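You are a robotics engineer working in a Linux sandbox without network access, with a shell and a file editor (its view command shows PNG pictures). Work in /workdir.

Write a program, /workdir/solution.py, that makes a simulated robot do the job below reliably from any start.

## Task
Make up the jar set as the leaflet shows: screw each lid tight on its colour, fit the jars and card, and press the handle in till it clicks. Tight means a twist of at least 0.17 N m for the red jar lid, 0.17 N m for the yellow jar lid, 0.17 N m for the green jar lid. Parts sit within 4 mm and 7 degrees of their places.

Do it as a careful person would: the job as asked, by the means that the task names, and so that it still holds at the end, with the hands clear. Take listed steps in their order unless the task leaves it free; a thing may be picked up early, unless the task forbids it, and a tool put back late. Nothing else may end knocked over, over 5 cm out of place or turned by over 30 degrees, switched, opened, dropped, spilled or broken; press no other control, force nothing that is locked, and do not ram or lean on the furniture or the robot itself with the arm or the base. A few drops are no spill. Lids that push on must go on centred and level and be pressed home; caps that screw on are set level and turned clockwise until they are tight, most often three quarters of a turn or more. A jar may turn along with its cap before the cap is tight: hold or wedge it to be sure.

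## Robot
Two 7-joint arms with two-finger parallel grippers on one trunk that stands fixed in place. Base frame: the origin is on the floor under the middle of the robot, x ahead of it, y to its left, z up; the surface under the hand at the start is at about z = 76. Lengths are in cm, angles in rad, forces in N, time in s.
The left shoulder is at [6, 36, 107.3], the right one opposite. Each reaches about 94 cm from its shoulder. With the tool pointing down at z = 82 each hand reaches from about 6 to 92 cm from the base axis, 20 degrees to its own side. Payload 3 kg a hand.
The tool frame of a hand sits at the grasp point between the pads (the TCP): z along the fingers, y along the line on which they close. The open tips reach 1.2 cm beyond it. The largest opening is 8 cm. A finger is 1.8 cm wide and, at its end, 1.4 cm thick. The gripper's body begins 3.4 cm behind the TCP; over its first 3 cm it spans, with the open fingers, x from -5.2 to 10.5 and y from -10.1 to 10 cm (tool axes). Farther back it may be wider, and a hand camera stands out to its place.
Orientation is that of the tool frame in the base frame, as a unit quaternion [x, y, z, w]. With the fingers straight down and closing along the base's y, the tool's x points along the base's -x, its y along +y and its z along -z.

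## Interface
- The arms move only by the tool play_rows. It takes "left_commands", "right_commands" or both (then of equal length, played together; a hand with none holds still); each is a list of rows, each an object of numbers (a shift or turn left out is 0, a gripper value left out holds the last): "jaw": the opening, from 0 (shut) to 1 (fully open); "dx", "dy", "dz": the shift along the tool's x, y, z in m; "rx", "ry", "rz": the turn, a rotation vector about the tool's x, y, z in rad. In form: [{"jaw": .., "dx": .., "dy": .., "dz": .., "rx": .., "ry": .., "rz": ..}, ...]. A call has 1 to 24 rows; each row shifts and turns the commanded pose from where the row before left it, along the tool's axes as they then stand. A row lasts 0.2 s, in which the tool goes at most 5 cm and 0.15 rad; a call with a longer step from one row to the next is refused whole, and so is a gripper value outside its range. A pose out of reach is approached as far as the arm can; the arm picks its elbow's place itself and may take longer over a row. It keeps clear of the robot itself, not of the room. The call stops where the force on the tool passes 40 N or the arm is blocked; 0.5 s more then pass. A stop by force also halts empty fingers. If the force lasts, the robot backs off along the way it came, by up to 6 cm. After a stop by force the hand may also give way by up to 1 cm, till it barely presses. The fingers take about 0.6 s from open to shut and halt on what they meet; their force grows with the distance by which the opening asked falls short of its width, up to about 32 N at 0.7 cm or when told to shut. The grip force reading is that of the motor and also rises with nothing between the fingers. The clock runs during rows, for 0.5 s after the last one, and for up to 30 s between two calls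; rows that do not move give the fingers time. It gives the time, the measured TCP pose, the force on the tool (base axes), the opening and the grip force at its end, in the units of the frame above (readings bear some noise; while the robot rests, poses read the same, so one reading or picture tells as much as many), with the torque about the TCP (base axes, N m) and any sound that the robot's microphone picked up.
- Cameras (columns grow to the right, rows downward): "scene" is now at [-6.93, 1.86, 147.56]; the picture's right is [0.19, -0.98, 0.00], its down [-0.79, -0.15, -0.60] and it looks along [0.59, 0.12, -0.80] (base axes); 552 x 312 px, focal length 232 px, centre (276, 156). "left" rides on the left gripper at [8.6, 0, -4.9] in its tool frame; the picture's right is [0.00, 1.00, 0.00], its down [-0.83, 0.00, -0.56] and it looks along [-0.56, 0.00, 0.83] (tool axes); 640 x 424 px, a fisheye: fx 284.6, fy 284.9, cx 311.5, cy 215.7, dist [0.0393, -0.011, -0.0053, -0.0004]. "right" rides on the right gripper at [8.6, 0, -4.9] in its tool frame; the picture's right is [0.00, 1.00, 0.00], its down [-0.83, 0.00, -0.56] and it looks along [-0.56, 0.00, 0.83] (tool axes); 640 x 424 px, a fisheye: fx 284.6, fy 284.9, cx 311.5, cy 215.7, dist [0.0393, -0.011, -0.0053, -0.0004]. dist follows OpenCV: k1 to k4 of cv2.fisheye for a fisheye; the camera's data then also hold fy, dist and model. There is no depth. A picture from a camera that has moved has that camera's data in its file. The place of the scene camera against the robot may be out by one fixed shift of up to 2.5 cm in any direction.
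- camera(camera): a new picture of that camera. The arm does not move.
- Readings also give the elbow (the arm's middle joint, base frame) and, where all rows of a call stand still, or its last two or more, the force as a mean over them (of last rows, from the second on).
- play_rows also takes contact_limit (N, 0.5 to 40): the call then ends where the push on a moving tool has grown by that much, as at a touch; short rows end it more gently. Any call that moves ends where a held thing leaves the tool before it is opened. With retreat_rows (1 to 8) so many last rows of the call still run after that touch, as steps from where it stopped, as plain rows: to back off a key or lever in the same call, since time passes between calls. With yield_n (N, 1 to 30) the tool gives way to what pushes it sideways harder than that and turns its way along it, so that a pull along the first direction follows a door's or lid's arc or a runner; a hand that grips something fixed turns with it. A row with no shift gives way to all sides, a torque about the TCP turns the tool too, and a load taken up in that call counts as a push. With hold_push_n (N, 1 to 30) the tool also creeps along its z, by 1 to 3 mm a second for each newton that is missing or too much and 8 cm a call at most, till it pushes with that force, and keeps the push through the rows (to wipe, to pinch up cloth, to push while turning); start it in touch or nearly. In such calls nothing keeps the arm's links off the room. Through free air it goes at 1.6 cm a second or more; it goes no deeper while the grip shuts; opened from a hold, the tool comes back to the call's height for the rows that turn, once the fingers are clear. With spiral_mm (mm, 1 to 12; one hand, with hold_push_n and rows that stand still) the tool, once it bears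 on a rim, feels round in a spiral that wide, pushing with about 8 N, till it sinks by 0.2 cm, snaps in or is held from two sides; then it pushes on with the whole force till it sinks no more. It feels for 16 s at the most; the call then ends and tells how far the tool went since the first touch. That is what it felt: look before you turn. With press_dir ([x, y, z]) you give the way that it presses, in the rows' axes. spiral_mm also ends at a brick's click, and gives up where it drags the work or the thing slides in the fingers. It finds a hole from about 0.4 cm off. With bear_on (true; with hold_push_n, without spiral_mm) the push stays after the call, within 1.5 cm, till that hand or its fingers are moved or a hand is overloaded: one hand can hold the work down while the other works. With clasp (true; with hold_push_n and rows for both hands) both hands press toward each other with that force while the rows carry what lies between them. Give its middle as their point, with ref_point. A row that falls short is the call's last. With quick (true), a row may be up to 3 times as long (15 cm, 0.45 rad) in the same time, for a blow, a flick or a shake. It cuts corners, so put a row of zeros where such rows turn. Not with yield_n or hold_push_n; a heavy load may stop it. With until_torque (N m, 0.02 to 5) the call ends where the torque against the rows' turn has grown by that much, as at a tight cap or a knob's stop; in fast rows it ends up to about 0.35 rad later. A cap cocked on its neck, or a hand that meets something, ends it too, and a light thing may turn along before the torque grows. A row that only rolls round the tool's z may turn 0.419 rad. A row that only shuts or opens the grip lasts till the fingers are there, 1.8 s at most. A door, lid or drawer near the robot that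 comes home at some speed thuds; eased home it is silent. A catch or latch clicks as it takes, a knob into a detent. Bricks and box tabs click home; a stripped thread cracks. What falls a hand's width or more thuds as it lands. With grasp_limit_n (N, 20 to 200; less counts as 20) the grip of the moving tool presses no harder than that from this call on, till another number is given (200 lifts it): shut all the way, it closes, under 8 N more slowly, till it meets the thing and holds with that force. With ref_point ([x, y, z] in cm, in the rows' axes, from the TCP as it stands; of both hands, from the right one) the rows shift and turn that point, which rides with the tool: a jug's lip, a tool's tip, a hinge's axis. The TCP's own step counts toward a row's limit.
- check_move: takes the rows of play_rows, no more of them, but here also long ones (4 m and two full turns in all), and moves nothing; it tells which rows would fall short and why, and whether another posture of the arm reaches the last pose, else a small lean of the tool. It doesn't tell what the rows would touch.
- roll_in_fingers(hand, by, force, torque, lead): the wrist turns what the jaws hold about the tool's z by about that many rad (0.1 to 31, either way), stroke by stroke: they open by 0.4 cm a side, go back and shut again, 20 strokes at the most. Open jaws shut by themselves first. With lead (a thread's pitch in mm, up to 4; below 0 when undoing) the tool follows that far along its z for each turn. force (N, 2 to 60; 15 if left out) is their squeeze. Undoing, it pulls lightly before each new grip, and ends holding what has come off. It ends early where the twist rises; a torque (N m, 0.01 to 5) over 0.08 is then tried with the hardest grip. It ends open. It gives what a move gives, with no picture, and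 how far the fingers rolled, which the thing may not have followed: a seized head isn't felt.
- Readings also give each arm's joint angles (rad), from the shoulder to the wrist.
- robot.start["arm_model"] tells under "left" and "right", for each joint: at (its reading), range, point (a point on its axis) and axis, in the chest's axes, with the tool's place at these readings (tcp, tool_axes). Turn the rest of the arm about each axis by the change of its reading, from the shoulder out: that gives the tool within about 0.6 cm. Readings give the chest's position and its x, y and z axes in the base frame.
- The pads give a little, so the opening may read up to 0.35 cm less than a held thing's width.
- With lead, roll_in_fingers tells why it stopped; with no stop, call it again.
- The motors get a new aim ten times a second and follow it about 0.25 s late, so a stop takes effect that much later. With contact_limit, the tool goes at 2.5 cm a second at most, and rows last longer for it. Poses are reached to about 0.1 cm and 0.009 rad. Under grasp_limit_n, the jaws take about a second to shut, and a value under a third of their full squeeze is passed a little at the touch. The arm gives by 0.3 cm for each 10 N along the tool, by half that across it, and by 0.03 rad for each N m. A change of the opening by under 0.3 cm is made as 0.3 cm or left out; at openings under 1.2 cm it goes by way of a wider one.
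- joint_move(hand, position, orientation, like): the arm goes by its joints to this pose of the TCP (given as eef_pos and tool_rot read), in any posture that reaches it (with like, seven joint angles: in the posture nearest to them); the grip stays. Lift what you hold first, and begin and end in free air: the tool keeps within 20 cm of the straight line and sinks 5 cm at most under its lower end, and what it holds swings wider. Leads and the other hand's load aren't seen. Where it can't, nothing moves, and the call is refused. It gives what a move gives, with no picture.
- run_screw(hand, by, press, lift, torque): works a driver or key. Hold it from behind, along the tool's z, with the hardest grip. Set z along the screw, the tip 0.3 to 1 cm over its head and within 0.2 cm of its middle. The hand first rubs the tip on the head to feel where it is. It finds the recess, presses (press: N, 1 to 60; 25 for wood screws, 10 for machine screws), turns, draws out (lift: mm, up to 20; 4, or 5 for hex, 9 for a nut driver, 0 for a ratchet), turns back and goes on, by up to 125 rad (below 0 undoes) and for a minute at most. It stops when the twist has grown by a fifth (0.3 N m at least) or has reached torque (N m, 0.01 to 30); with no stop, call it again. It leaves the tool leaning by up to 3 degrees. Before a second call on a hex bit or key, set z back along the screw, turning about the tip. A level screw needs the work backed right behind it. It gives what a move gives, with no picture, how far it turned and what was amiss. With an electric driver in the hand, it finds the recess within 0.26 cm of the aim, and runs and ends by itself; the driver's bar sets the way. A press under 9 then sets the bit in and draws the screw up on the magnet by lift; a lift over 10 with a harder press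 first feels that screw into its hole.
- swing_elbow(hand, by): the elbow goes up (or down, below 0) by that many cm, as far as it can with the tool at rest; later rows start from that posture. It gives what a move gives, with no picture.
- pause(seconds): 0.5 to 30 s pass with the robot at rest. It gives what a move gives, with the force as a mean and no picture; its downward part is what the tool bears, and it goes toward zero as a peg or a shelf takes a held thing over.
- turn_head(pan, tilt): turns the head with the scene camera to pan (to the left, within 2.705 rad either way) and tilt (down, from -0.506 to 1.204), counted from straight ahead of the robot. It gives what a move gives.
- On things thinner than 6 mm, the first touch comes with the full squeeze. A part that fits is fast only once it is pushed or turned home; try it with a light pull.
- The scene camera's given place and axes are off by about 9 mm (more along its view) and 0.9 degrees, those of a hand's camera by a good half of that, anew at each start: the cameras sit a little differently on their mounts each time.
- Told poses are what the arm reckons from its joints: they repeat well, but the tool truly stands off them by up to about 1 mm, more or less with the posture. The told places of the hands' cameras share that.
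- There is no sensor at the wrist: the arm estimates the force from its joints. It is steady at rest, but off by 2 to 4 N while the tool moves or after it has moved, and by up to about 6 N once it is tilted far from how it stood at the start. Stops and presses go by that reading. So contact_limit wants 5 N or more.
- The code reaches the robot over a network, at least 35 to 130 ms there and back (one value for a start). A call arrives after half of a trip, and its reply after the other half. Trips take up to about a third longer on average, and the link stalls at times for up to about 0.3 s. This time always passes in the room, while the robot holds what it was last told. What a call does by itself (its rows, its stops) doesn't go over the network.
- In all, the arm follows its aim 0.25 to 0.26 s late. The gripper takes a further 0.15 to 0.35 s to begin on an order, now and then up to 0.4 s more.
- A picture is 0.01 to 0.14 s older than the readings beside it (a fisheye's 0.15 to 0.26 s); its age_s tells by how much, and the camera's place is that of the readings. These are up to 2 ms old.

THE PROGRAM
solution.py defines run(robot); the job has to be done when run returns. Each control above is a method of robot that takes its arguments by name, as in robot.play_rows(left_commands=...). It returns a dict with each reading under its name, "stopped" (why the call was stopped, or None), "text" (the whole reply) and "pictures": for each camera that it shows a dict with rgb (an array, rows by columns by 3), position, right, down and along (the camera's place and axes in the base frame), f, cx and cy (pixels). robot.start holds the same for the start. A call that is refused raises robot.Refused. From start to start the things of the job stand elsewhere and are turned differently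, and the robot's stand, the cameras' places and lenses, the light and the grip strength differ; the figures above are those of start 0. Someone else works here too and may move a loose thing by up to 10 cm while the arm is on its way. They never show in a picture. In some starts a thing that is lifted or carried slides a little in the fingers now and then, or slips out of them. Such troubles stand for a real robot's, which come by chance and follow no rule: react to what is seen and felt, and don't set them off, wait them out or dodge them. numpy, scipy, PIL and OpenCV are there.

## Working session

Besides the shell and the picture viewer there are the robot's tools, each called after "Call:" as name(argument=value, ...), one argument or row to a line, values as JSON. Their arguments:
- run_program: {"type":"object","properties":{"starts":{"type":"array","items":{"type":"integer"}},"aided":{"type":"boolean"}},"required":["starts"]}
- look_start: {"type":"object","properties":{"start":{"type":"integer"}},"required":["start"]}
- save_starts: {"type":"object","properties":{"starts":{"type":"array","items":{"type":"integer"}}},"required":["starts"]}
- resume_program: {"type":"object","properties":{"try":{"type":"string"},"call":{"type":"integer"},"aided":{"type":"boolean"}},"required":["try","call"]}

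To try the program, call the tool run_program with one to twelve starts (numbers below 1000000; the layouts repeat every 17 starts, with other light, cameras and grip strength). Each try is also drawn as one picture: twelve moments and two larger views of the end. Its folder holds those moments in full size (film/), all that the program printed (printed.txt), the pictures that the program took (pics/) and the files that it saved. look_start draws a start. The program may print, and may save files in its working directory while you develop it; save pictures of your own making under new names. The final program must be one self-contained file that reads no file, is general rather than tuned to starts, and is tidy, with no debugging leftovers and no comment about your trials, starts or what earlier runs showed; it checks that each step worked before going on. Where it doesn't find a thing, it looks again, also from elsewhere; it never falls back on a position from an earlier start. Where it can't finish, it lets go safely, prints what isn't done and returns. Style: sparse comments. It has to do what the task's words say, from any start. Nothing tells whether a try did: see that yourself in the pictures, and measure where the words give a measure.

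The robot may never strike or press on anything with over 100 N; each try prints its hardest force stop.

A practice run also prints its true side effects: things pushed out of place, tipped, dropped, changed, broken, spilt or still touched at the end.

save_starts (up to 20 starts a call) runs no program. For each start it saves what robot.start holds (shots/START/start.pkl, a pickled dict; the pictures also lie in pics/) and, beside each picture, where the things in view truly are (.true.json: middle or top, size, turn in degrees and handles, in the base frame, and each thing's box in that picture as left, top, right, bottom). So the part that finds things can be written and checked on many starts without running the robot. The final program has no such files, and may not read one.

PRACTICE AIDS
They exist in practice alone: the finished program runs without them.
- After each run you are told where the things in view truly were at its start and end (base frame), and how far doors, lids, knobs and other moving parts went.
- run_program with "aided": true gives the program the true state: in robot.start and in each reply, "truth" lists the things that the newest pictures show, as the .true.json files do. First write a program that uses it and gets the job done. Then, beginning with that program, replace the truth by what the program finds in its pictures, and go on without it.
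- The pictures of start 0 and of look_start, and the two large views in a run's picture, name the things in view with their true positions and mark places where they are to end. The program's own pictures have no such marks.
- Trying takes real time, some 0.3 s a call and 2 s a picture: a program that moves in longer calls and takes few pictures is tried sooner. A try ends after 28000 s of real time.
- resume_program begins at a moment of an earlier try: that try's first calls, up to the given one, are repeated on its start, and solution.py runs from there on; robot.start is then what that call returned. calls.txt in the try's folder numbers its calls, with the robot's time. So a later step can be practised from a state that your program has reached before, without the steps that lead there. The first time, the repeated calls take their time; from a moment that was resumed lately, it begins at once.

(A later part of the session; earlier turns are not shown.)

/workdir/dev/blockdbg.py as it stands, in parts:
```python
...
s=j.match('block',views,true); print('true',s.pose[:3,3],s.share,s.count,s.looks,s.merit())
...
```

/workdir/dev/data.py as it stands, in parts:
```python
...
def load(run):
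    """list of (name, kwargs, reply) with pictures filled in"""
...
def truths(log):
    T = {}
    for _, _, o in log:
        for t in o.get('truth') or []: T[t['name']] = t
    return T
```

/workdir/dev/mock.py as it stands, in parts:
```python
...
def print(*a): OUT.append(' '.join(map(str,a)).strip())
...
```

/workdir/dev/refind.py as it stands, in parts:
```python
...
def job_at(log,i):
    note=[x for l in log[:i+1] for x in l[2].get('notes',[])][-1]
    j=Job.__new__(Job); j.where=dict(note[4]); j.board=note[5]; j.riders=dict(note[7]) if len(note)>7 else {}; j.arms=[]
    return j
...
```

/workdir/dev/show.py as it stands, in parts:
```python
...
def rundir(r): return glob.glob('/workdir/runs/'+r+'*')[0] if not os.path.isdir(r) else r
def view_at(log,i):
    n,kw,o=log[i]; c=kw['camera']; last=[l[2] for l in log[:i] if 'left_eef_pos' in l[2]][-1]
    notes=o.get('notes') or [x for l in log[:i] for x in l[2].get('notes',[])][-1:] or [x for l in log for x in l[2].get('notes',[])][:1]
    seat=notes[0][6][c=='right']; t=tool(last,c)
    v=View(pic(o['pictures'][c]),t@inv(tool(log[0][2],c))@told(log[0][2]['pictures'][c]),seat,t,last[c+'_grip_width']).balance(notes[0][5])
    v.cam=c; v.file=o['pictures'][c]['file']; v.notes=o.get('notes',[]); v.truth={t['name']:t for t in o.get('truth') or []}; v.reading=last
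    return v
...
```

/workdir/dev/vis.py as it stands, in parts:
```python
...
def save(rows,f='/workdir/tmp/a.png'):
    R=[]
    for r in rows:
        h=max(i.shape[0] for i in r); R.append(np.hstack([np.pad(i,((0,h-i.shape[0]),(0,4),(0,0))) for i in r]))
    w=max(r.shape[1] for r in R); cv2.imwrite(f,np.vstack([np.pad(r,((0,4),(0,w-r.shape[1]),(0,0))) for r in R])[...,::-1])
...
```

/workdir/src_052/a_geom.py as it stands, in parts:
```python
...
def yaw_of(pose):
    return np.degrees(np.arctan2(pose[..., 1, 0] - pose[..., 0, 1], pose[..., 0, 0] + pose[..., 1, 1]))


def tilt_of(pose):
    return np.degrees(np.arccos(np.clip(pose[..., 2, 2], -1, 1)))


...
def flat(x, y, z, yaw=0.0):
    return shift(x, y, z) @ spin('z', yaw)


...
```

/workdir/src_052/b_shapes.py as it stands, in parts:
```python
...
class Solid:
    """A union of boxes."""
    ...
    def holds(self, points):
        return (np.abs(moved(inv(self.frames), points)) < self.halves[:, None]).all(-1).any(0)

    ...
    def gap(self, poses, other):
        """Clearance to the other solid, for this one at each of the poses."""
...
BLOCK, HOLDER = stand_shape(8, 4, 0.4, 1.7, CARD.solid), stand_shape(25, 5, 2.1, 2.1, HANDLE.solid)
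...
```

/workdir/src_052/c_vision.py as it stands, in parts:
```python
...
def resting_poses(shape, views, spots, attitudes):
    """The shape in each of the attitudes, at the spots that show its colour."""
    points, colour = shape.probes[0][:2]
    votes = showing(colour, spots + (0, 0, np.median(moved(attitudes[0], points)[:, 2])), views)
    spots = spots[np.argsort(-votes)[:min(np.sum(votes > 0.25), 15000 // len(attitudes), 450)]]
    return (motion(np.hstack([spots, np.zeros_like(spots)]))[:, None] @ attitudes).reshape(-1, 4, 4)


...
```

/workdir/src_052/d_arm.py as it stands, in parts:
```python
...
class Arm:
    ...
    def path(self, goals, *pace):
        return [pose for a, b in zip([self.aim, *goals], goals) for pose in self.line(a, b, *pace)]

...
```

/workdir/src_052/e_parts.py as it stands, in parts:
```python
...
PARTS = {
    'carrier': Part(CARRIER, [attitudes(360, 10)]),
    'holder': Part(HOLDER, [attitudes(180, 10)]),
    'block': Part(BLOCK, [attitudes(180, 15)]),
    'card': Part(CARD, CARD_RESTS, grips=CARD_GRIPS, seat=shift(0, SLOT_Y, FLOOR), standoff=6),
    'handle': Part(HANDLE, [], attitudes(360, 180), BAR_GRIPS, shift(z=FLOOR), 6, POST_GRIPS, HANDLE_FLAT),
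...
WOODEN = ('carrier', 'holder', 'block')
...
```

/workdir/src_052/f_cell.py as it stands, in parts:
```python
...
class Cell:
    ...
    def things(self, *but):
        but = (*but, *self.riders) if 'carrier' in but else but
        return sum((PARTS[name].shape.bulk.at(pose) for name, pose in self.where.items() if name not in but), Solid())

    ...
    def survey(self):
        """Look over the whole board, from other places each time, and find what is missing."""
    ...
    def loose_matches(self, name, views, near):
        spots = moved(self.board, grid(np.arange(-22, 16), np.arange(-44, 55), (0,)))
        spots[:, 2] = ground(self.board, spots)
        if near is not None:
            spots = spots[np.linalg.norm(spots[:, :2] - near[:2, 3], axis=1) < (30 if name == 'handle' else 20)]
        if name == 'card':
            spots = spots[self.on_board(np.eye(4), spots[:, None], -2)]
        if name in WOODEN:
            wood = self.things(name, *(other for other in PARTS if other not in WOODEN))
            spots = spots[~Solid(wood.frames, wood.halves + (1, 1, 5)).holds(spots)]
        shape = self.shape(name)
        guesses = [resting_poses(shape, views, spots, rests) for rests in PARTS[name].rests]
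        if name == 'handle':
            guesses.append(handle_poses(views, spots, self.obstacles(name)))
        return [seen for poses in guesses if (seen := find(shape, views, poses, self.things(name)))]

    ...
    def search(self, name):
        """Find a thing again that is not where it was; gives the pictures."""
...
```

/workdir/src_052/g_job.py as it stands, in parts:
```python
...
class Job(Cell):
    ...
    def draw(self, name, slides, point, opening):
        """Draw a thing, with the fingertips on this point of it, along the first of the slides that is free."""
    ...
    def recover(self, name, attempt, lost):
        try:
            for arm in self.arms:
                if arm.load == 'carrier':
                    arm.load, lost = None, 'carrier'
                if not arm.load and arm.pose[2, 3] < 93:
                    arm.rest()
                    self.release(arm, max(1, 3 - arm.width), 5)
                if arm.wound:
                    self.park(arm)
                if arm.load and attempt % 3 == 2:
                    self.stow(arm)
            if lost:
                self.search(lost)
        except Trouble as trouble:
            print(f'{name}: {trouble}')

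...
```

```bash
cd /workdir && cat src/e_parts.py src/a_geom.py; cat dev/blockdbg.py; cat dev/resurvey.py; cat build.sh exp.sh
```

```text
# ---------------------------------------------------------------- parts

class Grip:
    """A way to hold a part: the tool's pose in the part's frame, and the opening before and while holding.

    free tells along and about which of the tool's axes the hand's camera can see the part shift.
    """

    def __init__(self, point, width, opening, heading=0, lean=0, cost=0.0, free=(0.3, 0, 1, 0, 0.5, 0)):
        self.pose = flat(*point, heading) @ DOWN @ spin('y', lean)
        self.width, self.opening, self.free = width, opening, free
        self.cost = cost + abs(lean) / 10


class Part:
    """A thing on the table.

    rests are the groups of attitudes in which it may be found, turns those that leave it the same,
    and seat is its place in the carrier. After a fall it is taken by one of the righting grips;
    halfway is how it is put down where the hand can't turn it upright at once.
    """

    def __init__(self, shape, rests, turns=attitudes(1, 1), grips=(), seat=None, standoff=7.0,
                 righting=(), halfway=None):
        self.shape, self.rests, self.turns = shape, rests, turns
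        self.grips, self.seat, self.standoff = grips, seat, standoff
        self.righting, self.halfway = righting, halfway


LYING = shift(z=JAR_HALF) @ spin('y', -90) @ shift(z=-JAR_HEIGHT / 2)
JAR_RESTS = [np.concatenate([attitudes(90, 10), attitudes(360, 15, LYING)])]
JAR_RESTS += [np.concatenate([attitudes(360, 15, shift(z=z) @ spin('x', lean) @ shift(z=-JAR_HEIGHT / 2))
                              for lean in leans])
              for z, leans in ((3.7, (20, 70, 110)), (4.8, (20, 40, 60)), (5.8, (15, 75, 95)))]
FLIP = shift(z=LABEL_MIDDLE) @ spin('x', 180) @ shift(z=-LABEL_MIDDLE)
LID_RESTS = [attitudes(1, 1), np.concatenate([attitudes(360, 20, shift(z=z) @ spin('x', lean) @ shift(z=-0.8))
                                              for z, lean in ((2.0, 30), (2.5, 60), (2.5, 90))])]
LID_TILTED = shift(z=2.35) @ spin('y', -45) @ shift(z=-0.8)
HANDLE_FLAT = shift(z=0.9) @ spin('x', -90) @ shift(z=-HANDLE_HEIGHT / 2)
FACE_UP = spin('x', -90) @ shift(z=-CARD_HEIGHT / 2)
CARD_RESTS = [attitudes(360, 15, shift(z=z) @ FACE_UP) for z in (0.1, 1.8)]
CARD_RESTS += [np.concatenate([attitudes(360, 15, shift(z=z) @ spin('x', lean) @ turn @ FACE_UP)
                               for turn in attitudes(360, 90)])
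               for z, lean in ((0.1, 19), (1.2, 26), (2.0, 52), (2.5, 82))]

JAR_GRIPS = [Grip((0, 0, 5), 5.05, 7.4, lean=lean) for lean in (0, -15, 15, -30, 30, -45, 45, 55)]
NECK_GRIPS = [Grip((0, 0, 7.15), 4.3, 6.4, heading, lean, 4, (0.3, 0, 1, 0, 0.5, 1))
              for heading in range(0, 90, 15) for lean in (0, -15)]
SIDE_GRIPS = [Grip((1.6 * side, 0, z), 5.05, 7.4, lean=lean * side, cost=0.5 - max(lean - 50, 0) / 10)
              for side in (-1, 1) for z, lean in ((5, 42), (5, 55), (4.2, 72), (4.2, 90), (4.2, 108))]
LID_GRIPS = [Grip((0, 0, LID_HEIGHT), 4.95, 7.2)]
RIM_GRIPS = [Grip((0, 0, 0.8), 4.95, 7.2, lean=lean, free=None) for lean in (45, 60, 75, 90)]
CARD_GRIPS = [Grip((x, 0, 4.7), 0.2, 2.4, heading, lean, abs(x) / 2, None)
              for x in (0, -1.6, 1.6) for heading in (0, 180) for lean in (0, -12, 12, 24)]
BAR_GRIPS = [Grip((0, 0, 12.2), 1.75, 4.6, 0, lean, cost, (0, 0, 1, 0, 0.5, 0))
             for lean, cost in ((0, 0), (-7, 0.4), (12, 0))]
POST_GRIPS = [Grip((x, -0.85, z), 0.78, 3.2, 90 * side, -lean * side, -lean / 10, None)
              for x in (-11.05, 11.05) for z in (8.2, 5.5) for side in (-1, 1) for lean in (35, 47, 58, 75, 90, 110)]
POST_GRIPS = [grip for grip in POST_GRIPS if hand(grip.opening).gap(grip.pose, HANDLE.bulk) > 0.1]
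WALL_GRIPS = [Grip((x, 0, 2.4), 1.05, 3.5, heading) for x in (-PITCH / 2, PITCH / 2) for heading in (-90, 90)]
LID_ON, LID_TIGHT, THREAD = 6.6, 6.05, 0.4

PARTS = {
    'carrier': Part(CARRIER, [attitudes(360, 10)]),
    'holder': Part(HOLDER, [attitudes(180, 10)]),
    'block': Part(BLOCK, [attitudes(180, 15)]),
    'card': Part(CARD, CARD_RESTS, grips=CARD_GRIPS, seat=shift(0, SLOT_Y, FLOOR), standoff=6),
    'handle': Part(HANDLE, [], attitudes(360, 180), BAR_GRIPS, shift(z=FLOOR), 6, POST_GRIPS, HANDLE_FLAT),
}
for index, colour in enumerate(COLOURS):
    pocket = shift((index - 1) * PITCH, 0, FLOOR)
    PARTS[f'{colour} jar'] = Part(JARS[colour], JAR_RESTS, attitudes(360, 90), JAR_GRIPS + NECK_GRIPS, pocket,
                                  7, JAR_GRIPS + SIDE_GRIPS, LYING)
    PARTS[f'{colour} lid'] = Part(LIDS[colour], LID_RESTS, attitudes(360, 15), LID_GRIPS,
                                  pocket @ shift(z=LID_TIGHT), 8, RIM_GRIPS, LID_TILTED)
WOODEN = ('carrier', 'holder', 'block')
STANDS = {'card': 'block', 'handle': 'holder'}

# In the board's frame: what it rests on, the gifts and the leaflet behind it, and the space that loose things may fill.
FLOORS = BOARD.bulk + boxes((-30, 40, -60, 70, -5, -0.9))
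BACKDROP = boxes((16.2, 37, 19, 41, -1, 12.8)) + boxes((0, 8, -31, 22, 0, 30)).at(shift(16.3, 0, -0.9) @ spin('y', 24))
CLUTTER = boxes((-25, 17, -50, 60, 0, JAR_HEIGHT))
"""Make up the jar set: jars into the carrier, lids screwed on, card fitted, handle pressed home.

Lengths are in cm and poses are 4 x 4 matrices in the base frame.
"""
import copy
import itertools
import math

import cv2
import numpy as np
from scipy.spatial.transform import Rotation

TABLE = 76.0
BOARD_TOP = TABLE + 0.9
BOARD_HALF = np.array([14.5, 37.0])
COLOURS = ('red', 'yellow', 'green')


class Trouble(Exception):
    """A step did not work out; lost names a thing that is not where it was taken to be."""

    def __init__(self, sign, lost=None):
        super().__init__(sign)
        self.lost = lost


# ---------------------------------------------------------------- poses

def shift(x=0.0, y=0.0, z=0.0):
    pose = np.eye(4)
    pose[:3, 3] = x, y, z
    return pose


def motion(v):
    """Poses from rows of (shift, rotation vector)."""
    v = np.asarray(v, float)
    pose = np.zeros(v.shape[:-1] + (4, 4))
    pose[..., :3, :3] = Rotation.from_rotvec(v[..., 3:].reshape(-1, 3)).as_matrix().reshape(v.shape[:-1] + (3, 3))
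    pose[..., :3, 3] = v[..., :3]
    pose[..., 3, 3] = 1
    return pose


def spin(axis, degrees):
    v = np.zeros(6)
    v[3 + 'xyz'.index(axis)] = math.radians(degrees)
    return motion(v)


def rotvec(pose):
    return Rotation.from_matrix(pose[..., :3, :3]).as_rotvec()


def inv(pose):
    return np.linalg.inv(pose)


def turned(pose, vectors):
    return np.asarray(vectors, float) @ np.swapaxes(pose[..., :3, :3], -1, -2)


def moved(pose, points):
    return turned(pose, points) + (pose[..., None, :3, 3] if pose.ndim > 2 else pose[:3, 3])


def yaw_of(pose):
    return np.degrees(np.arctan2(pose[..., 1, 0] - pose[..., 0, 1], pose[..., 0, 0] + pose[..., 1, 1]))


def tilt_of(pose):
    return np.degrees(np.arccos(np.clip(pose[..., 2, 2], -1, 1)))


def wrap(degrees, period=360.0):
    return (degrees + period / 2) % period - period / 2


def flat(x, y, z, yaw=0.0):
    return shift(x, y, z) @ spin('z', yaw)


def apart(a, b):
    return np.linalg.norm(a[..., :3, 3] - b[..., :3, 3], axis=-1)


DOWN = spin('y', 180)
import sys; sys.path.insert(0,'/workdir/dev')
from refind import *
log=load(rundir('053_start2016')); calls=[12,15,18,21,26,29,32,35]
views=[view_at(log,i) for i in calls]; j=job_at(log,35)
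for k in('block','card','handle','green lid'): j.where.pop(k)
true=flat(70,-10,76.9,-90)
_s=settle
def settle(shape,pose,views,others):
    r=_s(shape,pose,views,others); print('  settle',pose[:3,3],'->',r.pose[:3,3],'yaw %.0f'%yaw_of(r.pose),'%.2f/%d'%(r.share,r.count),'lk %.2f'%likeness(shape,r.pose[None],views)[0]); return r
import refind; refind.find.__globals__['settle']=settle
for k in range(4):
    for s in j.loose_matches('block',views,None): print(s.pose[:3,3],s.share,s.count,s.looks,s.merit())
s=j.match('block',views,true); print('true',s.pose[:3,3],s.share,s.count,s.looks,s.merit())
save([[draw(v,[(BLOCK,true)],crop=True,size=300) for v in views[k:k+4]] for k in(0,4)])
"""resurvey.py part nparts prefix... : redo the finding on recorded first surveys"""
import sys; sys.path.insert(0,'/workdir/dev')
from refind import *
import refind
G=Job.find.__globals__; G['check']=lambda *a,**k:None
TR=[]
_s=G['settle']
def settle_(shape,pose,views,others):
    r=_s(shape,pose,views,others); TR.append(r); return r
G['settle']=settle_
_a=Cell.accept
def accept(j,name,views,likely,others=()):
    j.cands=[s for s in (*likely,*others) if s.sure()]; j.likely=likely; return _a(j,name,views,likely,others)
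Cell.accept=accept
runs=[r for p in sys.argv[3:] for r in sorted(glob.glob('/workdir/runs/'+p+'*')) if os.path.exists(r+'/log.pkl')]
for r in runs[int(sys.argv[1])::int(sys.argv[2])]:
    log=load(r); last=next(i for i,l in enumerate(log) if any(n[0]=='found' for n in l[2].get('notes',[])))
    calls=[i for i in range(last+1) if log[i][0]=='camera'][-8:]
    log[last][2]['notes']=[n for n in log[last][2]['notes'] if n[0]=='found']
    views=[view_at(log,i) for i in calls]; j=job_at(log,last); j.where={}; T=truths(log[:last+1]); out=[]; t0=time.time()
    for name in PARTS:
        if name in j.where: continue
        TR.clear(); ok=j.find(name,views)
        if NAMES[name] not in T: continue
        right=lambda p:np.abs(error(name,p,T)[:3]).max()<.9
        if not ok or not right(j.where[name]): out.append('WRONG %s %s'%(name,ok and error(name,j.where[name],T))); continue
        ranks=[k for k,s in enumerate(TR) if right(s.pose) and s.sure()]
        m=lambda s:s.merit()*(1.2 if s in j.likely else 1)
        good=max(m(s) for s in j.cands if right(s.pose) or name.endswith('jar') and right(s.pose@FLIP)); bad=max([m(s) for s in j.cands+[s for s in TR if s.sure()] if apart(s.pose,j.where[name])>9 or name in WOODEN and not right(s.pose)],default=0)
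        if name not in STANDS and (not ranks or ranks[0]>0): out.append('%s rank %s'%(name,ranks[:1]))
        if bad>.6*good: out.append('%s %.2f/%.2f'%(name,good,bad))
    print(os.path.basename(r),'%.0fs'%(time.time()-t0),'; '.join(out),flush=True)
#!/bin/bash
cd /workdir
if [ "$1" = final ]; then cat src/[a-z]_*.py | grep -v '#D$' > solution.py; else cat src/[a-z]_*.py dev/dbg.py dev/rec.py > solution.py; fi
python -m py_compile solution.py && wc -l solution.py
#!/bin/bash
cd /workdir; cat src/[a-z]_*.py dev/dbg.py dev/$1.py dev/rec.py > solution.py; python -m py_compile solution.py && wc -l solution.py
```

```bash
cd /workdir && ./build.sh && python dev/blockdbg.py 2>&1 | tail -30; cat src/b_shapes.py; cat dev/refind.py
```

```text
1943 solution.py
  settle [ 53.31 -23.3   76.56] -> [ 53.04 -23.13  76.9 ] yaw -9 0.25/3 lk 0.68
  settle [ 51.91 -24.32  76.54] -> [ 52.59 -24.16  76.32] yaw 153 0.67/6 lk 0.61
  settle [ 59.57 -25.61  76.64] -> [ 58.99 -24.85  77.02] yaw 8 0.86/12 lk 0.46
  settle [ 52.78 -23.55  76.83] -> [ 52.7  -23.9   77.09] yaw 155 0.53/23 lk 0.64
[ 52.7  -23.9   77.09] 0.5348837209302325 23 0.6425888995042501 0.1838450664346935
  settle [ 53.28 -24.96  76.63] -> [ 53.45 -24.66  76.19] yaw -1 0.00/0 lk 0.54
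  settle [ 51.99 -23.64  76.71] -> [ 52.51 -23.29  76.75] yaw 150 0.58/7 lk 0.62
  settle [ 60.88 -25.74  77.08] -> [ 61.21 -24.87  76.9 ] yaw -1 0.71/5 lk 0.42
  settle [ 52.7  -24.22  76.53] -> [ 52.86 -25.37  76.51] yaw 156 0.60/12 lk 0.54
[ 52.86 -25.37  76.51] 0.6 12 0.5435056331253144 0.12228876745319572
  settle [ 52.96 -23.15  76.6 ] -> [ 52.99 -22.94  76.9 ] yaw -10 0.25/3 lk 0.70
  settle [ 51.96 -24.25  76.79] -> [ 52.52 -23.68  76.87] yaw 141 0.55/6 lk 0.60
  settle [ 60.88 -25.69  77.09] -> [ 61.31 -25.74  76.38] yaw -5 0.61/11 lk 0.45
  settle [ 53.13 -23.67  76.95] -> [ 52.82 -23.53  76.82] yaw 165 0.55/12 lk 0.63
[ 52.82 -23.53  76.82] 0.5454545454545454 12 0.6291942115578721 0.12869881600047384
  settle [ 53.05 -24.3   76.7 ] -> [ 53.01 -24.54  76.46] yaw -1 0.00/0 lk 0.58
  settle [ 52.45 -23.86  76.55] -> [ 53.35 -23.88  76.48] yaw 153 0.00/0 lk 0.63
  settle [ 61.08 -25.12  77.03] -> [ 61.03 -24.43  77.18] yaw 1 0.90/18 lk 0.43
  settle [ 52.74 -24.47  76.77] -> [ 53.52 -23.94  76.35] yaw 163 0.67/8 lk 0.61
[ 61.03 -24.43  77.18] 0.9 18 0.43230245320049293 0.18429736162757857
   confirm block 0.85/84/0.56 tilt 0.0
true [ 70.09 -10.07  76.9 ] 0.8484848484848485 84 0.5612215787949953 0.3846133896637032


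# ---------------------------------------------------------------- shapes

class Solid:
    """A union of boxes."""

    def __init__(self, frames=(), halves=()):
        self.frames = np.reshape(frames, (-1, 4, 4))
        self.halves = np.reshape(halves, (-1, 3))

    def at(self, pose):
        return Solid(pose @ self.frames, self.halves)

    def __add__(self, other):
        return Solid(np.concatenate([self.frames, other.frames]), np.concatenate([self.halves, other.halves]))

    def holds(self, points):
        return (np.abs(moved(inv(self.frames), points)) < self.halves[:, None]).all(-1).any(0)

    def hides(self, eye, points, grow=-0.04):
        back = inv(self.frames)
        start = moved(back, eye[None])
        way = moved(back, points) - start
        way[np.abs(way) < 1e-9] = 1e-9
        middle, span = -start / way, (self.halves[:, None] + grow) / np.abs(way)
        enter, leave = (middle - span).max(-1), (middle + span).min(-1)
        return ((enter < leave) & (enter < 1) & (leave > 0)).any(0)

    def gap(self, poses, other):
        """Clearance to the other solid, for this one at each of the poses."""
        poses = np.reshape(poses, (-1, 4, 4))
        if not len(other.halves) or not len(self.halves):
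            return np.full(len(poses), np.inf)
        rel = inv(poses[:, None] @ self.frames)[:, :, None] @ other.frames
        rot, way = rel[..., :3, :3], rel[..., :3, 3]
        size = np.abs(rot)
        mine = np.abs(way) - self.halves[:, None] - np.einsum('nabij,bj->nabi', size, other.halves)
        theirs = (np.abs(np.einsum('nabij,nabi->nabj', rot, way)) - other.halves
                  - np.einsum('nabij,ai->nabj', size, self.halves))
        return np.maximum(mine.max(-1), theirs.max(-1)).min((1, 2))


def boxes(*extents):
    ends = np.reshape(extents, (-1, 3, 2))
    return Solid([shift(*middle) for middle in ends.mean(-1)], np.abs(ends[..., 1] - ends[..., 0]) / 2)


def walls(x, y, outer, inner, top):
    (a, b), (c, d) = np.divide(outer, 2), np.divide(inner, 2)
    return boxes((x - a, x + a, y - b, y - d, 0, top), (x - a, x + a, y + d, y + b, 0, top),
                 (x - a, x - c, y - b, y + b, 0, top), (x + c, x + a, y - b, y + b, 0, top))


def pieces(a, b, length):
    points = np.linspace(a, b, max(1, round(math.dist(a, b) / length)) + 1)
    return list(zip(points[:-1], points[1:]))


def box_edges(solid, length):
    """The creases of a union of axis-aligned boxes, cut into short pieces."""
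    found = {}
    for pose, half in zip(solid.frames, solid.halves):
        for axis in range(3):
            along, u, v = np.roll(np.eye(3), -axis, 0)
            around = np.array([u + v, u - v, v - u, -u - v])
            for corner in around * half + pose[:3, 3]:
                line = corner + np.arange(0.05 - half[axis], half[axis], 0.1)[:, None] * along
                crease = sum(solid.holds(line + 0.02 * way) for way in around) % 2
                for start, end in np.flatnonzero(np.diff(crease, prepend=0, append=0)).reshape(-1, 2):
                    if end - start > 6:
                        for a, b in pieces(line[start], line[end - 1], length):
                            found[tuple(np.round(a + b, 1))] = a, b
    return np.array(list(found.values()))


def ring(radius, z, count):
    angle = np.linspace(0, 2 * np.pi, count + 1)
    return np.stack([radius * np.cos(angle), radius * np.sin(angle), np.full_like(angle, z)], 1)


def grid(xs, ys, zs):
    return np.array(list(itertools.product(xs, ys, zs)), float)


class Shape:
    """A kind of thing: its bulk, the edges to fit and the colours to look for.

    Each probe is (points, colour, weight, facing). An edge with a facing is only seen from that
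    side; labelled edges run anticlockwise round a pale patch.
    """

    def __init__(self, bulk, edges, probes=(), solid=Solid(), facing=None, labelled=False):
        self.bulk, self.edges, self.probes, self.solid = bulk, edges, probes, solid
        self.facing = np.zeros((len(edges), 3)) if facing is None else np.array(facing)
        self.labelled = np.broadcast_to(labelled, len(edges))
        self.middle = bulk.frames[0, :3, 3]

    def bearing(self, riders):
        """This shape together with others, which are (shape, pose) pairs. The most central probes come first."""
        load = sum((shape.bulk.at(pose) for shape, pose in riders), Solid())
        parts = [(self, np.eye(4)), *riders]
        probes = [(moved(pose, points), colour, weight * (0.6 if shape is self else 0.6 / len(riders)), None)
                  for shape, pose in sorted(parts[::-1], key=lambda part: math.hypot(*part[1][:2, 3]) > 1)
                  for points, colour, weight, facing in shape.probes if facing is None]
        edges = np.concatenate([moved(pose, shape.edges) for shape, pose in parts])
        facing = np.concatenate([turned(pose, shape.facing) for shape, pose in parts])
        labelled = np.concatenate([shape.labelled for shape, _ in parts])
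        return Shape(self.bulk + load, edges, probes, self.solid + load, facing, labelled)


PITCH, FLOOR, WALL_TOP = 6.55, 0.8, 3.0
SLOT_Y, SLOT_DEPTH, SOCKET_X = -4.43, 1.2, 11.0
JAR_HALF, JAR_HEIGHT, LABEL_MIDDLE = 2.55, 7.3, 4.065
LID_RADIUS, LID_HEIGHT = 2.5, 1.6
CARD_HEIGHT, HANDLE_HEIGHT, GROOVE_FLOOR = 4.6, 12.8, 0.5


def carrier_shape():
    solid = boxes((-12.2, 12.2, -3.275, 3.275, 0, FLOOR)) + walls(0, SLOT_Y, (7.15, 1.35), (6.45, 0.55), 2.0)
    for x in (-PITCH, 0, PITCH):
        solid += walls(x, 0, (6.55, 6.55), (5.46, 5.46), WALL_TOP)
    for x in (-SOCKET_X, SOCKET_X):
        solid += walls(x, 0, (2.15, 3.2), (1.3, 2.15), WALL_TOP)
    body = np.vstack([grid(np.linspace(-9.4, 9.4, 7), (-2.9, 2.9), (2.6,)),
                      grid((-11.8, 11.8), (-2.8, 0, 2.8), (0.4,)), grid((-11.7, 11.7), (-1.2, 1.2), (2.6,))])
    slot = grid((-3, -1, 1, 3), (-4.7,), (1.6,))
    beside = np.vstack([slot * (1, -1, 1), grid((-8, -5.5, 5.5, 8), (-5, 5), (1.6,)),
                        grid((-13.5, 13.5), (-2, 2), (1,))])
    bulk = boxes((-9.83, 9.83, -3.28, 3.28, 0, WALL_TOP), (-12.2, 12.2, -3.28, 3.28, 0, FLOOR),
                 (-12.1, 12.1, -1.6, 1.6, 0, WALL_TOP), (-3.6, 3.6, -5.1, 0, 0, 2.0))
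    return Shape(bulk, box_edges(solid, 2.2), [(body, 'wood', 0.8, None), (slot, 'wood', 0.2, None),
                                               (beside, 'wood', -0.3, None)], solid)


def jar_shape(colour):
    outline = np.array([(-1, -1), (1, -1), (1, 1), (-1, 1), (-1, -1)]) * (1.32, 1.125) + (0, LABEL_MIDDLE)
    outline = np.insert(outline, 1, -2.6, 1)
    label = np.array([piece for a, b in zip(outline, outline[1:]) for piece in pieces(a, b, 0.8)])
    sweets = np.vstack([grid((-1.6, 1.6), (-1.6, 1.6), (1.2, 2.0, 5.2)), ring(1.2, 6.3, 8)[1:]])
    edges, facing, probes = [], [], [(sweets, colour, 0.6, None)]
    for quarter in range(4):
        side = spin('z', 90 * quarter)
        edges.append(moved(side, label))
        facing += [-side[:3, 1]] * len(label)
        paper = grid((-1, 0, 1), (-2.6,), (3.25, 4.05, 4.85))
        border = np.vstack([grid((-1, 0, 1), (-JAR_HALF,), (2.5, 5.55)), grid((-1.7, 1.7), (-JAR_HALF,), (3.4, 4.6))])
        probes += [(moved(side, paper), 'pale', 0.6, -side[:3, 1]), (moved(side, border), 'pale', -0.5, -side[:3, 1])]
    bulk = boxes((-JAR_HALF, JAR_HALF, -JAR_HALF, JAR_HALF, 0, JAR_HEIGHT))
    return Shape(bulk, np.concatenate(edges), probes, facing=facing, labelled=True)


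def lid_shape(colour):
    edges, facing = [], []
    for z, up in ((LID_HEIGHT, 1), (0, -1)):
        rim = ring(LID_RADIUS, z, 24)
        edges += list(zip(rim, rim[1:]))
        facing += [(0, 0, 0) if up > 0 else ((a + b) * (1, 1, 0) / 5) for a, b in zip(rim, rim[1:])]
    body = np.vstack([ring(2.2, 1.35, 12)[1:], ring(2.2, 0.3, 8)[1:], ring(0.8, 0.8, 3)[1:]])
    beside = np.vstack([ring(3.2, 1.6, 12)[1:], ring(1.5, 5.5, 6)[1:]])
    return Shape(boxes((-LID_RADIUS, LID_RADIUS, -LID_RADIUS, LID_RADIUS, 0, LID_HEIGHT)), np.array(edges),
                 [(body, colour, 1.0, None), (beside, colour, -0.6, None)], facing=facing)


def plain_shape(solid, length, probes=()):
    return Shape(solid, box_edges(solid, length), probes, solid)


def card_shape():
    """The card has the same whale on both faces."""
    solid = boxes((-3, 3, -0.1, 0.1, 0, CARD_HEIGHT))
    tail, back, body, paper = (np.insert(points, 1, -0.1, 1) for points in (
        [(-0.45, 1.52), (-0.88, 1.82), (-1.2, 2.35), (-1.7, 2.87)],
        [(-0.9, 2.7), (-0.3, 2.98), (0.35, 3.06), (0.98, 2.94), (1.4, 2.62), (1.54, 2.1)],
        [(-0.6, 2.0), (-0.6, 2.5), (0, 2.3), (0, 2.75), (0.6, 2.7), (1.2, 2.3), (-1.1, 2.55), (-1.45, 2.95)],
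        [(-1.5, 1.5), (-2.1, 2.2), (-0.5, 3.6), (1.6, 3.3), (2.1, 2.2), (1.7, 1.3), (0.3, 0.9)]))
    rim, whale = box_edges(solid, 0.8), np.array([*zip(tail, tail[1:]), *zip(back, back[1:])])
    edges, facing, probes = [rim], [(0, 0, 0)] * len(rim), []
    for side in (np.eye(4), spin('z', 180)):
        edges.append(moved(side, whale))
        facing += [-side[:3, 1]] * len(whale)
        probes += [(moved(side, points), colour, weight, -side[:3, 1])
                   for points, colour, weight in ((body, 'blue', 0.7), (paper, 'blue', -0.6), (paper, 'pale', 0.3))]
    return Shape(solid, np.concatenate(edges), probes, solid, facing, np.any(facing, 1))


def handle_shape():
    solid = boxes((-11.45, 11.45, -0.9, 0.9, 11.4, HANDLE_HEIGHT),
                  (-11.45, -10.65, -0.9, 0.9, 0, 12), (10.65, 11.45, -0.9, 0.9, 0, 12))
    wood = np.vstack([grid(np.linspace(-11, 11, 9), (-0.5, 0.5), (12.1,)),
                      grid((-11.05, 11.05), (-0.5, 0.5), (3, 6, 9))])
    beside = np.vstack([grid((-8, -4, 0, 4, 8), (0,), (9, 15.2)), grid((-13.5, -8.6, 8.6, 13.5), (0,), (7,))])
    return plain_shape(solid, 1.1, [(wood, 'dark wood', 1.0, None), (beside, 'dark wood', -0.25, None)])


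def stand_shape(length, width, groove, height, content=Solid()):
    """A wooden strip with a groove along it."""
    x, y = length / 2, width / 2
    solid = boxes((-x, x, -y, y, 0, GROOVE_FLOOR),
                  (-x, x, -y, -groove / 2, 0, height), (-x, x, groove / 2, y, 0, height))
    wood = grid(np.linspace(0.4 - x, x - 0.4, 6), (0.4 - y, y - 0.4), (0.3, height - 0.3))
    beside = np.vstack([grid((-x - 1, x + 1), (-1, 1), (height,)), grid((-x / 2, x / 2), (-y - 1, y + 1), (height,))])
    shape = plain_shape(solid, 2.0, [(wood, 'wood', 1.0, None), (beside, 'wood', -0.5, None)])
    shape.solid += content.at(shift(z=GROOVE_FLOOR))
    return shape


BOARD = plain_shape(boxes((-14.5, 14.5, -37, 37, -0.9, 0)), 3.0)
CARD, HANDLE = card_shape(), handle_shape()
BLOCK, HOLDER = stand_shape(8, 4, 0.4, 1.7, CARD.solid), stand_shape(25, 5, 2.1, 2.1, HANDLE.solid)
CARRIER = carrier_shape()
JARS = {colour: jar_shape(colour) for colour in COLOURS}
LIDS = {colour: lid_shape(colour) for colour in COLOURS}

PALM = boxes((-2.2, 2.2, -10.3, 10.3, -12, -3.4), (-3.2, 3.2, -4, 4, -12, -7), (-5.3, 0, -1.7, 1.7, -8.5, -4.2),
             (-4.6, 4.6, -9.5, 4.6, -28, -11))
CAMERA = boxes((7, 10.9, -1.3, 1.3, -8.6, -4.6), (2, 8, -0.6, 0.6, -10, -6.6))


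def fingers(width):
    parts = [(0.9, 0, 1.4, -0.6, 1.2), (1.0, 0.4, 1.95, -1.4, -0.6), (1.1, 0.8, 2.6, -3.4, -1.4)]
    return boxes(*[(-x, x, side * (width / 2 + a), side * (width / 2 + b), top, tip)
                   for x, a, b, top, tip in parts for side in (-1, 1)])


def hand(width):
    return PALM + CAMERA + fingers(width)


def pads(width):
    """The outline of the dark finger pads, as the hand's camera sees it."""
    outline = np.array([((0.9, 0.15, 0.83), (0.9, 0.85, 0.83)), ((0.9, 0.92, 0.8), (0.9, 0.92, 0.15)),
                        ((0.9, 0.92, 0.15), (0.9, 0.92, -0.5)), ((0.8, 0.83, -0.67), (-0.8, 0.83, -0.67)),
                        ((-0.9, 0.75, -0.67), (-0.9, 0.15, -0.67))]) + (0, width / 2, 0)
    dark = np.vstack([grid((0.9,), (0.1, 0.45, 0.8), (-0.5, 0.1, 0.7)), grid((-0.7, 0.1), (0.1, 0.6), (-0.65,))])
    metal = np.vstack([grid((0.9,), (1.15,), (-0.5, -0.1, 0.3, 0.7)), grid((-0.6, 0.3), (1.2,), (-1.1,)),
                       [(0.9, 1.6, -1.2)]])
    probes = [((points + (0, width / 2, 0)) * (1, side, 1), 'pale', weight, None)
              for points, weight in ((dark, -1), (metal, 1)) for side in (-1, 1)]
    return Shape(fingers(width), np.concatenate([outline, outline[:, ::-1] * (1, -1, 1)]), probes, labelled=True)
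"""refind.py run name call...  : Cell.find on recorded pictures"""
import sys,glob,time; sys.path.insert(0,'/workdir/dev')
from show import *
for f in ('f_cell','g_job'): exec(compile(open(f'/workdir/src/{f}.py').read(), f, 'exec'))
def check(job,tag,*names,seen=None,start=None):
    if seen: print('  ',tag,names[0],'%.2f/%d/%.2f'%(seen.share,seen.count,seen.looks),'tilt %.1f'%tilt_of(seen.pose))
def job_at(log,i):
    note=[x for l in log[:i+1] for x in l[2].get('notes',[])][-1]
    j=Job.__new__(Job); j.where=dict(note[4]); j.board=note[5]; j.riders=dict(note[7]) if len(note)>7 else {}; j.arms=[]
    return j
if __name__=='__main__':
    log=load(rundir(sys.argv[1])); name=sys.argv[2].replace('_',' '); calls=list(map(int,sys.argv[3:]))
    views=[view_at(log,i) for i in calls]; j=job_at(log,calls[0]); t0=time.time()
    near=j.where.get(name)
    if sys.argv[1].startswith('027'):
        j.where['carrier']=flat(63.8,5.9,78.4,-93)@shift(0,.91,-1.5); j.where['holder']=flat(61.6,-26.6,76.9); near=flat(55,-10,80)
    ok=j.find(name,views,near); print('found',ok,'%.1fs'%(time.time()-t0))
    if ok: s_=j.match(name,views,j.where[name],FREE,False)
    T={}
    for v in views: T.update(v.truth)
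    if ok:
        print(j.where[name]); 
        if NAMES[name] in T: print(T[NAMES[name]]['centre'],T[NAMES[name]]['yaw'],T[NAMES[name]]['tilt'],error(name,j.where[name],T))
        save([[draw(v,[(PARTS[name].shape,j.where[name])],crop=True,size=500) for v in views]])
```

```bash
cd /workdir && cat src/d_arm.py; cat dev/ex15.py
```

```text
# ---------------------------------------------------------------- arms

OPEN = 8.0


class Link:
    """The robot, its latest readings and the sounds that it has reported."""

    def __init__(self, robot):
        self.robot, self.reading, self.heard = robot, robot.start, ''

    def call(self, control, **arguments):
        try:
            reply = getattr(self.robot, control)(**arguments)
        except self.robot.Refused as refusal:
            raise Trouble(f'{control} was refused: {refusal}') from None
        if 'left_eef_pos' in reply:
            self.reading = reply
        self.heard += ''.join(line for line in reply['text'].splitlines() if line.startswith('heard'))
        return reply


def rows_through(start, poses):
    steps = inv(np.array([start, *poses[:-1]])) @ np.array(poses)
    rows = np.hstack([steps[:, :3, 3] / 100, rotvec(steps)])
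    return [dict(zip(('dx', 'dy', 'dz', 'rx', 'ry', 'rz'), row)) for row in rows.tolist()]


class Arm:
    """An arm with its gripper and camera. Its aim is the pose that the rows so far have asked for."""

    def __init__(self, link, name):
        self.link, self.name = link, name
        self.side = 1 if name == 'left' else -1
        self.shoulder = np.add(link.reading['chest position'], (6, 36 * self.side, 0))
        self.home = flat(36, 46 * self.side, 108) @ DOWN
        self.aim, self.plain = self.pose, self.joints
        self.mount, self.seat = inv(self.pose) @ camera_pose(link.reading['pictures'][name]), np.eye(4)
        self.load, self.held, self.grip = None, None, None
        self.twists = [0.25] * 3

    @property
    def pose(self):
        pose = shift(*self.link.reading[f'{self.name}_eef_pos'])
        pose[:3, :3] = Rotation.from_quat(self.link.reading[f'{self.name}_tool_rot']).as_matrix()
        return pose

    @property
    def width(self):
        return self.link.reading[f'{self.name}_grip_width']

    @property
    def joints(self):
        return list(self.link.reading[f'{self.name}_joint angles'])

    @property
    def parked(self):
        return apart(self.pose, self.home) < 2

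    @property
    def wound(self):
        """Whether the arm has drifted into a twisted posture."""
        return abs(self.joints[2]) > 1.5 or abs(self.joints[4]) > 1.7 or self.joints[5] < 0

    @property
    def torque(self):
        """The twist against a clockwise turn, in N m."""
        return self.link.reading[f'{self.name}_ft_torque'][2]

    @property
    def push(self):
        return self.link.reading[f'{self.name}_contact_force'][2]

    def easy_heading(self, poses):
        """The heading of the hand with the wrist in the middle of its range."""
        way = poses[..., :2, 3] - 21 * poses[..., :2, 2] - self.shoulder[:2]
        return np.degrees(np.arctan2(way[..., 1], way[..., 0])) - 45 * self.side

    def twist(self, poses):
        return wrap(yaw_of(poses @ DOWN) - self.easy_heading(poses))

    def strain(self, poses):
        """How awkward the poses are for this arm; infinite where it can't take them."""
        way = poses[..., :3, 3] - 21 * poses[..., :3, 2] - self.shoulder
        axial = np.sum(way * poses[..., :3, 2], -1)
        radial = np.sqrt(np.maximum(np.sum(way ** 2, -1) - axial ** 2, 0))
        spare, twist = 71.7 - np.hypot(axial, radial - 8.8), np.abs(self.twist(poses))
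        out = np.linalg.norm(way[..., :2], axis=-1)
        span = np.hypot(out - 8.8, way[..., 2])
        forearm = np.arcsin(np.minimum((span ** 2 + 476) / (78.6 * span), 1)) - 0.21
        forearm += np.arctan2(way[..., 2], out - 8.8)
        bend = forearm - np.arctan2(np.sum(way[..., :2] * poses[..., :2, 2], -1) / out, -poses[..., 2, 2])
        cost = 3 * ramp(-spare, -6, -1) ** 2 + 3 * ramp(twist, 110, 155) ** 2 + twist / 300 + ramp(-spare, -40, 0)
        cost += 8 * ramp(-bend, -0.35, 0.35) ** 1.5
        return np.where((spare > 0.7) & (twist < 160) & (span > 20) & (bend > -0.35), cost, np.inf)

    def within_reach(self, pose):
        way = pose[:2, 3] - self.shoulder[:2]
        return shift(*way * (np.clip(np.linalg.norm(way), 32, 75) / np.linalg.norm(way) - 1)) @ pose

    def line(self, start, end, step=3.5, turn=0.13):
        """Poses along a straight line, turning the way that the wrist can."""
        ends = np.array([start, end])
        headings = self.easy_heading(ends) + self.twist(ends)
        leans = [rotvec(spin('z', -heading) @ pose @ DOWN) for heading, pose in zip(headings, ends)]
        a, b = np.column_stack([ends[:, :3, 3], headings, leans])
        angle = abs(math.radians(b[3] - a[3])) + np.linalg.norm(b[4:] - a[4:])
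        count = math.ceil(max(apart(start, end) / step, angle / turn, 1))
        return [flat(*v[:4]) @ motion([0, 0, 0, *v[4:]]) @ DOWN for v in np.linspace(a, b, count + 1)[1:]]

    def path(self, goals, *pace):
        return [pose for a, b in zip([self.aim, *goals], goals) for pose in self.line(a, b, *pace)]

    def can_pass(self, goals):
        rows = rows_through(self.aim, self.path(goals, 100, 1.4))[:24]
        return 'every row is in reach' in self.link.call('check_move', **{f'{self.name}_commands': rows})

    def play(self, rows, **options):
        return self.link.call('play_rows', **{f'{self.name}_commands': rows}, **options)['stopped']

    def go(self, *goals, step=3.5, turn=0.13, opening=None, **options):
        """Move through the goals; gives the reason if the move was stopped."""
        poses = self.path(goals, step, turn)
        rows = rows_through(self.aim, poses)
        if opening is not None:
            rows[0]['jaw'] = opening / OPEN
        for first in range(0, len(rows), 24):
            stopped = self.play(rows[first:first + 24], **options)
            if stopped:
                self.aim = self.pose
                return stopped
        self.aim = poses[-1]
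        return None

    def unwind(self):
        self.link.call('joint_move', hand=self.name, position=self.home[:3, 3].tolist(),
                       orientation=Rotation.from_matrix(self.home[:3, :3]).as_quat().tolist(), like=self.plain)
        self.rest()

    def jaws(self, opening):
        self.play([{'jaw': min(opening / OPEN, 1.0)}])

    def rest(self):
        """Let the arm come to rest in free air, and count further moves from where it truly is."""
        self.link.call('pause', seconds=0.5)
        self.aim = self.pose

    def look(self, board):
        picture = self.link.call('camera', camera=self.name)['pictures'][self.name]
        return View(picture, self.pose @ self.mount, self.seat, self.pose, self.width).balance(board)

def run(robot):
    start = robot.pause(seconds=0.5)
    start['pictures'] = {c: robot.camera(camera=c)['pictures'][c] for c in ('scene', 'left', 'right')}
    robot.start = start
    job = Job(robot)
    for arm in job.arms:
        arm.plain = [0.185, -0.01, 0.093, 2.056, 0.0, 1.094, 0.274] if arm.name == 'left' else [0.15, -0.243, 0.129, 2.262, 0.035, 1.121, 0.26]
        arm.jaws(8)
    job.riders = {n: PARTS[n].seat.copy() for n in ('red jar', 'yellow jar', 'green jar', 'red lid', 'yellow lid')}
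    job.survey()
    for step, name in ((job.screw_lid, 'green lid'), (job.fit_card, 'card'), (job.fit_handle, 'handle')):
        print('RESULT', name, job.persist(step, name))
    for arm in job.arms: job.park(arm)
```

```bash
cd /workdir && python - <<'EOF'
import re
p='src/f_cell.py'; s=open(p).read()
old="""        if name in WOODEN:
            wood = self.things(name, *(other for other in PARTS if other not in WOODEN))
            spots = spots[~Solid(wood.frames, wood.halves + (1, 1, 5)).holds(spots)]
        shape = self.shape(name)
        guesses = [resting_poses(shape, views, spots, rests) for rests in PARTS[name].rests]
        if name == 'handle':
"""
new="""        shape, wood = self.shape(name), Solid()
        if name in WOODEN:
            wood = self.things(name, *(other for other in PARTS if other not in WOODEN))
            spots = spots[~Solid(wood.frames, wood.halves + (1, 1, 5)).holds(spots)]
        guesses = [resting_poses(shape, views, spots, rests) for rests in PARTS[name].rests]
        guesses = [poses[PARTS[name].shape.bulk.gap(poses, wood) > -0.3] for poses in guesses]
        if name == 'handle':
"""
assert old in s; s=s.replace(old,new); open(p,'w').write(s)
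p='src/g_job.py'; s=open(p).read()
old="""            if lost:
                self.search(lost)
        except Trouble as trouble:
"""
new="""            if attempt % 4 == 3 and not any(arm.load for arm in self.arms):
                # Something may have been mistaken for something else: find it all anew.
                self.where = {rider: self.where[rider] for rider in self.riders}
                self.survey()
            elif lost:
                self.search(lost)
        except Trouble as trouble:
"""
assert old in s; s=s.replace(old,new); open(p,'w').write(s)
EOF
./build.sh && python dev/blockdbg.py 2>&1 | tail -22; python dev/resurvey.py 0 1 053
```

```text
1948 solution.py
  settle [ 53.31 -23.3   76.56] -> [ 53.04 -23.13  76.9 ] yaw -9 0.25/3 lk 0.68
  settle [ 60.93 -25.82  76.98] -> [ 60.91 -25.1   77.23] yaw 5 0.54/15 lk 0.43
  settle [ 66.17 -25.29  76.86] -> [ 66.19 -24.17  76.82] yaw 0 0.90/18 lk 0.55
  settle [ 57.38 -24.62  76.74] -> [ 57.38 -24.62  76.74] yaw 5 0.00/0 lk 0.53
[ 66.19 -24.17  76.82] 0.9 18 0.5527792299858727 0.23565851383608258
  settle [ 53.28 -24.21  76.72] -> [ 53.36 -24.71  76.1 ] yaw -3 0.00/0 lk 0.57
  settle [ 61.04 -22.51  77.06] -> [ 60.51 -22.73  77.4 ] yaw 1 0.82/40 lk 0.49
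  settle [ 66.35 -25.76  76.54] -> [ 66.96 -25.43  76.54] yaw 2 0.57/4 lk 0.50
  settle [ 58.21 -22.86  76.65] -> [ 58.06 -22.34  76.9 ] yaw 10 0.31/4 lk 0.59
[ 60.51 -22.73  77.4 ] 0.8163265306122449 40 0.4933378814335612 0.26848320078016935
  settle [ 53.35 -25.44  76.84] -> [ 53.74 -25.25  76.68] yaw 0 0.92/11 lk 0.41
  settle [ 61.1  -25.38  76.83] -> [ 61.24 -24.81  76.56] yaw 10 1.00/10 lk 0.47
  settle [ 66.52 -25.39  76.83] -> [ 67.2  -24.79  76.79] yaw 1 0.67/4 lk 0.49
  settle [ 57.51 -23.57  76.39] -> [ 57.41 -22.9   76.9 ] yaw -0 0.00/0 lk 0.60
[ 61.24 -24.81  76.56] 1.0 10 0.4714873887183371 0.15716246290611238
  settle [ 53.21 -25.31  76.54] -> [ 53.32 -24.96  76.43] yaw 3 0.00/0 lk 0.55
  settle [ 60.53 -22.85  76.84] -> [ 60.4  -22.72  77.38] yaw 0 0.81/25 lk 0.51
  settle [ 67.11 -24.02  76.32] -> [ 67.09 -23.72  75.86] yaw 12 0.00/0 lk 0.60
  settle [ 58.86 -24.02  76.29] -> [ 58.88 -24.02  76.  ] yaw 23 0.00/0 lk 0.54
[ 60.4  -22.72  77.38] 0.8064516129032258 25 0.5070653553070693 0.22717981868596296
   confirm block 0.85/84/0.56 tilt 0.0
true [ 70.09 -10.08  76.9 ] 0.8484848484848485 84 0.5613293738377764 0.3846872631895251
053_start2016 10s carrier rank []; holder rank []; WRONG block [ -9.21 -14.4    0.2   89.32   8.42]; WRONG card [ 5.73 36.08 -3.6   0.48 90.  ]; green lid rank []
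```

```bash
cd /workdir && cat > /tmp/q.py <<'EOF'
import sys; sys.path.insert(0,'/workdir/dev')
from refind import *
log=load(rundir('053_start2016')); calls=[12,15,18,21,26,29,32,35]
views=[view_at(log,i) for i in calls]; j=job_at(log,35)
for k,p in j.where.items(): print(k,p[:3,3],'%.0f %.0f'%(yaw_of(p),tilt_of(p)))
T=truths(log[:36])
for k,v in T.items(): print(k,v['centre'],v.get('yaw'))
print(j.board[:3,3])
save([[draw(v,[(HOLDER,j.where['holder']),(BLOCK,flat(60.5,-22.7,77.4))],crop=True,size=380) for v in views[k:k+2]] for k in(4,6)])
EOF
python /tmp/q.py
```

```text
carrier [61.48  5.41 76.9 ] 180 0
red jar [68.03  5.35 77.7 ] 180 0
yellow jar [61.48  5.41 77.7 ] 180 0
green jar [54.93  5.46 77.7 ] 180 0
red lid [68.03  5.35 83.75] 180 0
yellow lid [61.48  5.41 83.75] 180 0
holder [ 61.55 -21.65  76.9 ] 180 0
block [ 53.05 -22.73  77.38] -180 2
card [73.71 31.23 76.14] -120 71
handle [ 61.5  -21.57  77.4 ] -0 0
green lid [61.78 -2.71 76.9 ] -23 0
wooden jar carrier [61.5, 6.4, 78.4] 179.0
red sweet jar [68.1, 5.4, 81.3] 178.0
yellow sweet jar [61.5, 5.4, 81.3] 87.0
green sweet jar [54.9, 5.4, 81.3] 179.0
whale card [70.0, -10.0, 79.7] -90.0
red jar lid [68.1, 5.4, 84.5] -11.0
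yellow jar lid [61.5, 5.4, 84.5] -68.0
green jar lid [61.7, -2.7, 77.7] 32.0
carrying handle [61.5, -21.5, 83.8] 0.0
slotted block [70.0, -10.0, 77.7] -90.0
handle holder [61.5, -21.5, 77.9] 0.0
leaflet [87.5, 6.0, 89.3] -90.0
beige work board [60.6, 11.0, 76.4] -90.0
gift with a red bow [86.0, 40.7, 85.9] -89.0
maroon gift [86.1, 40.9, 79.2] -91.0
[60.56 10.95 76.9 ]
```

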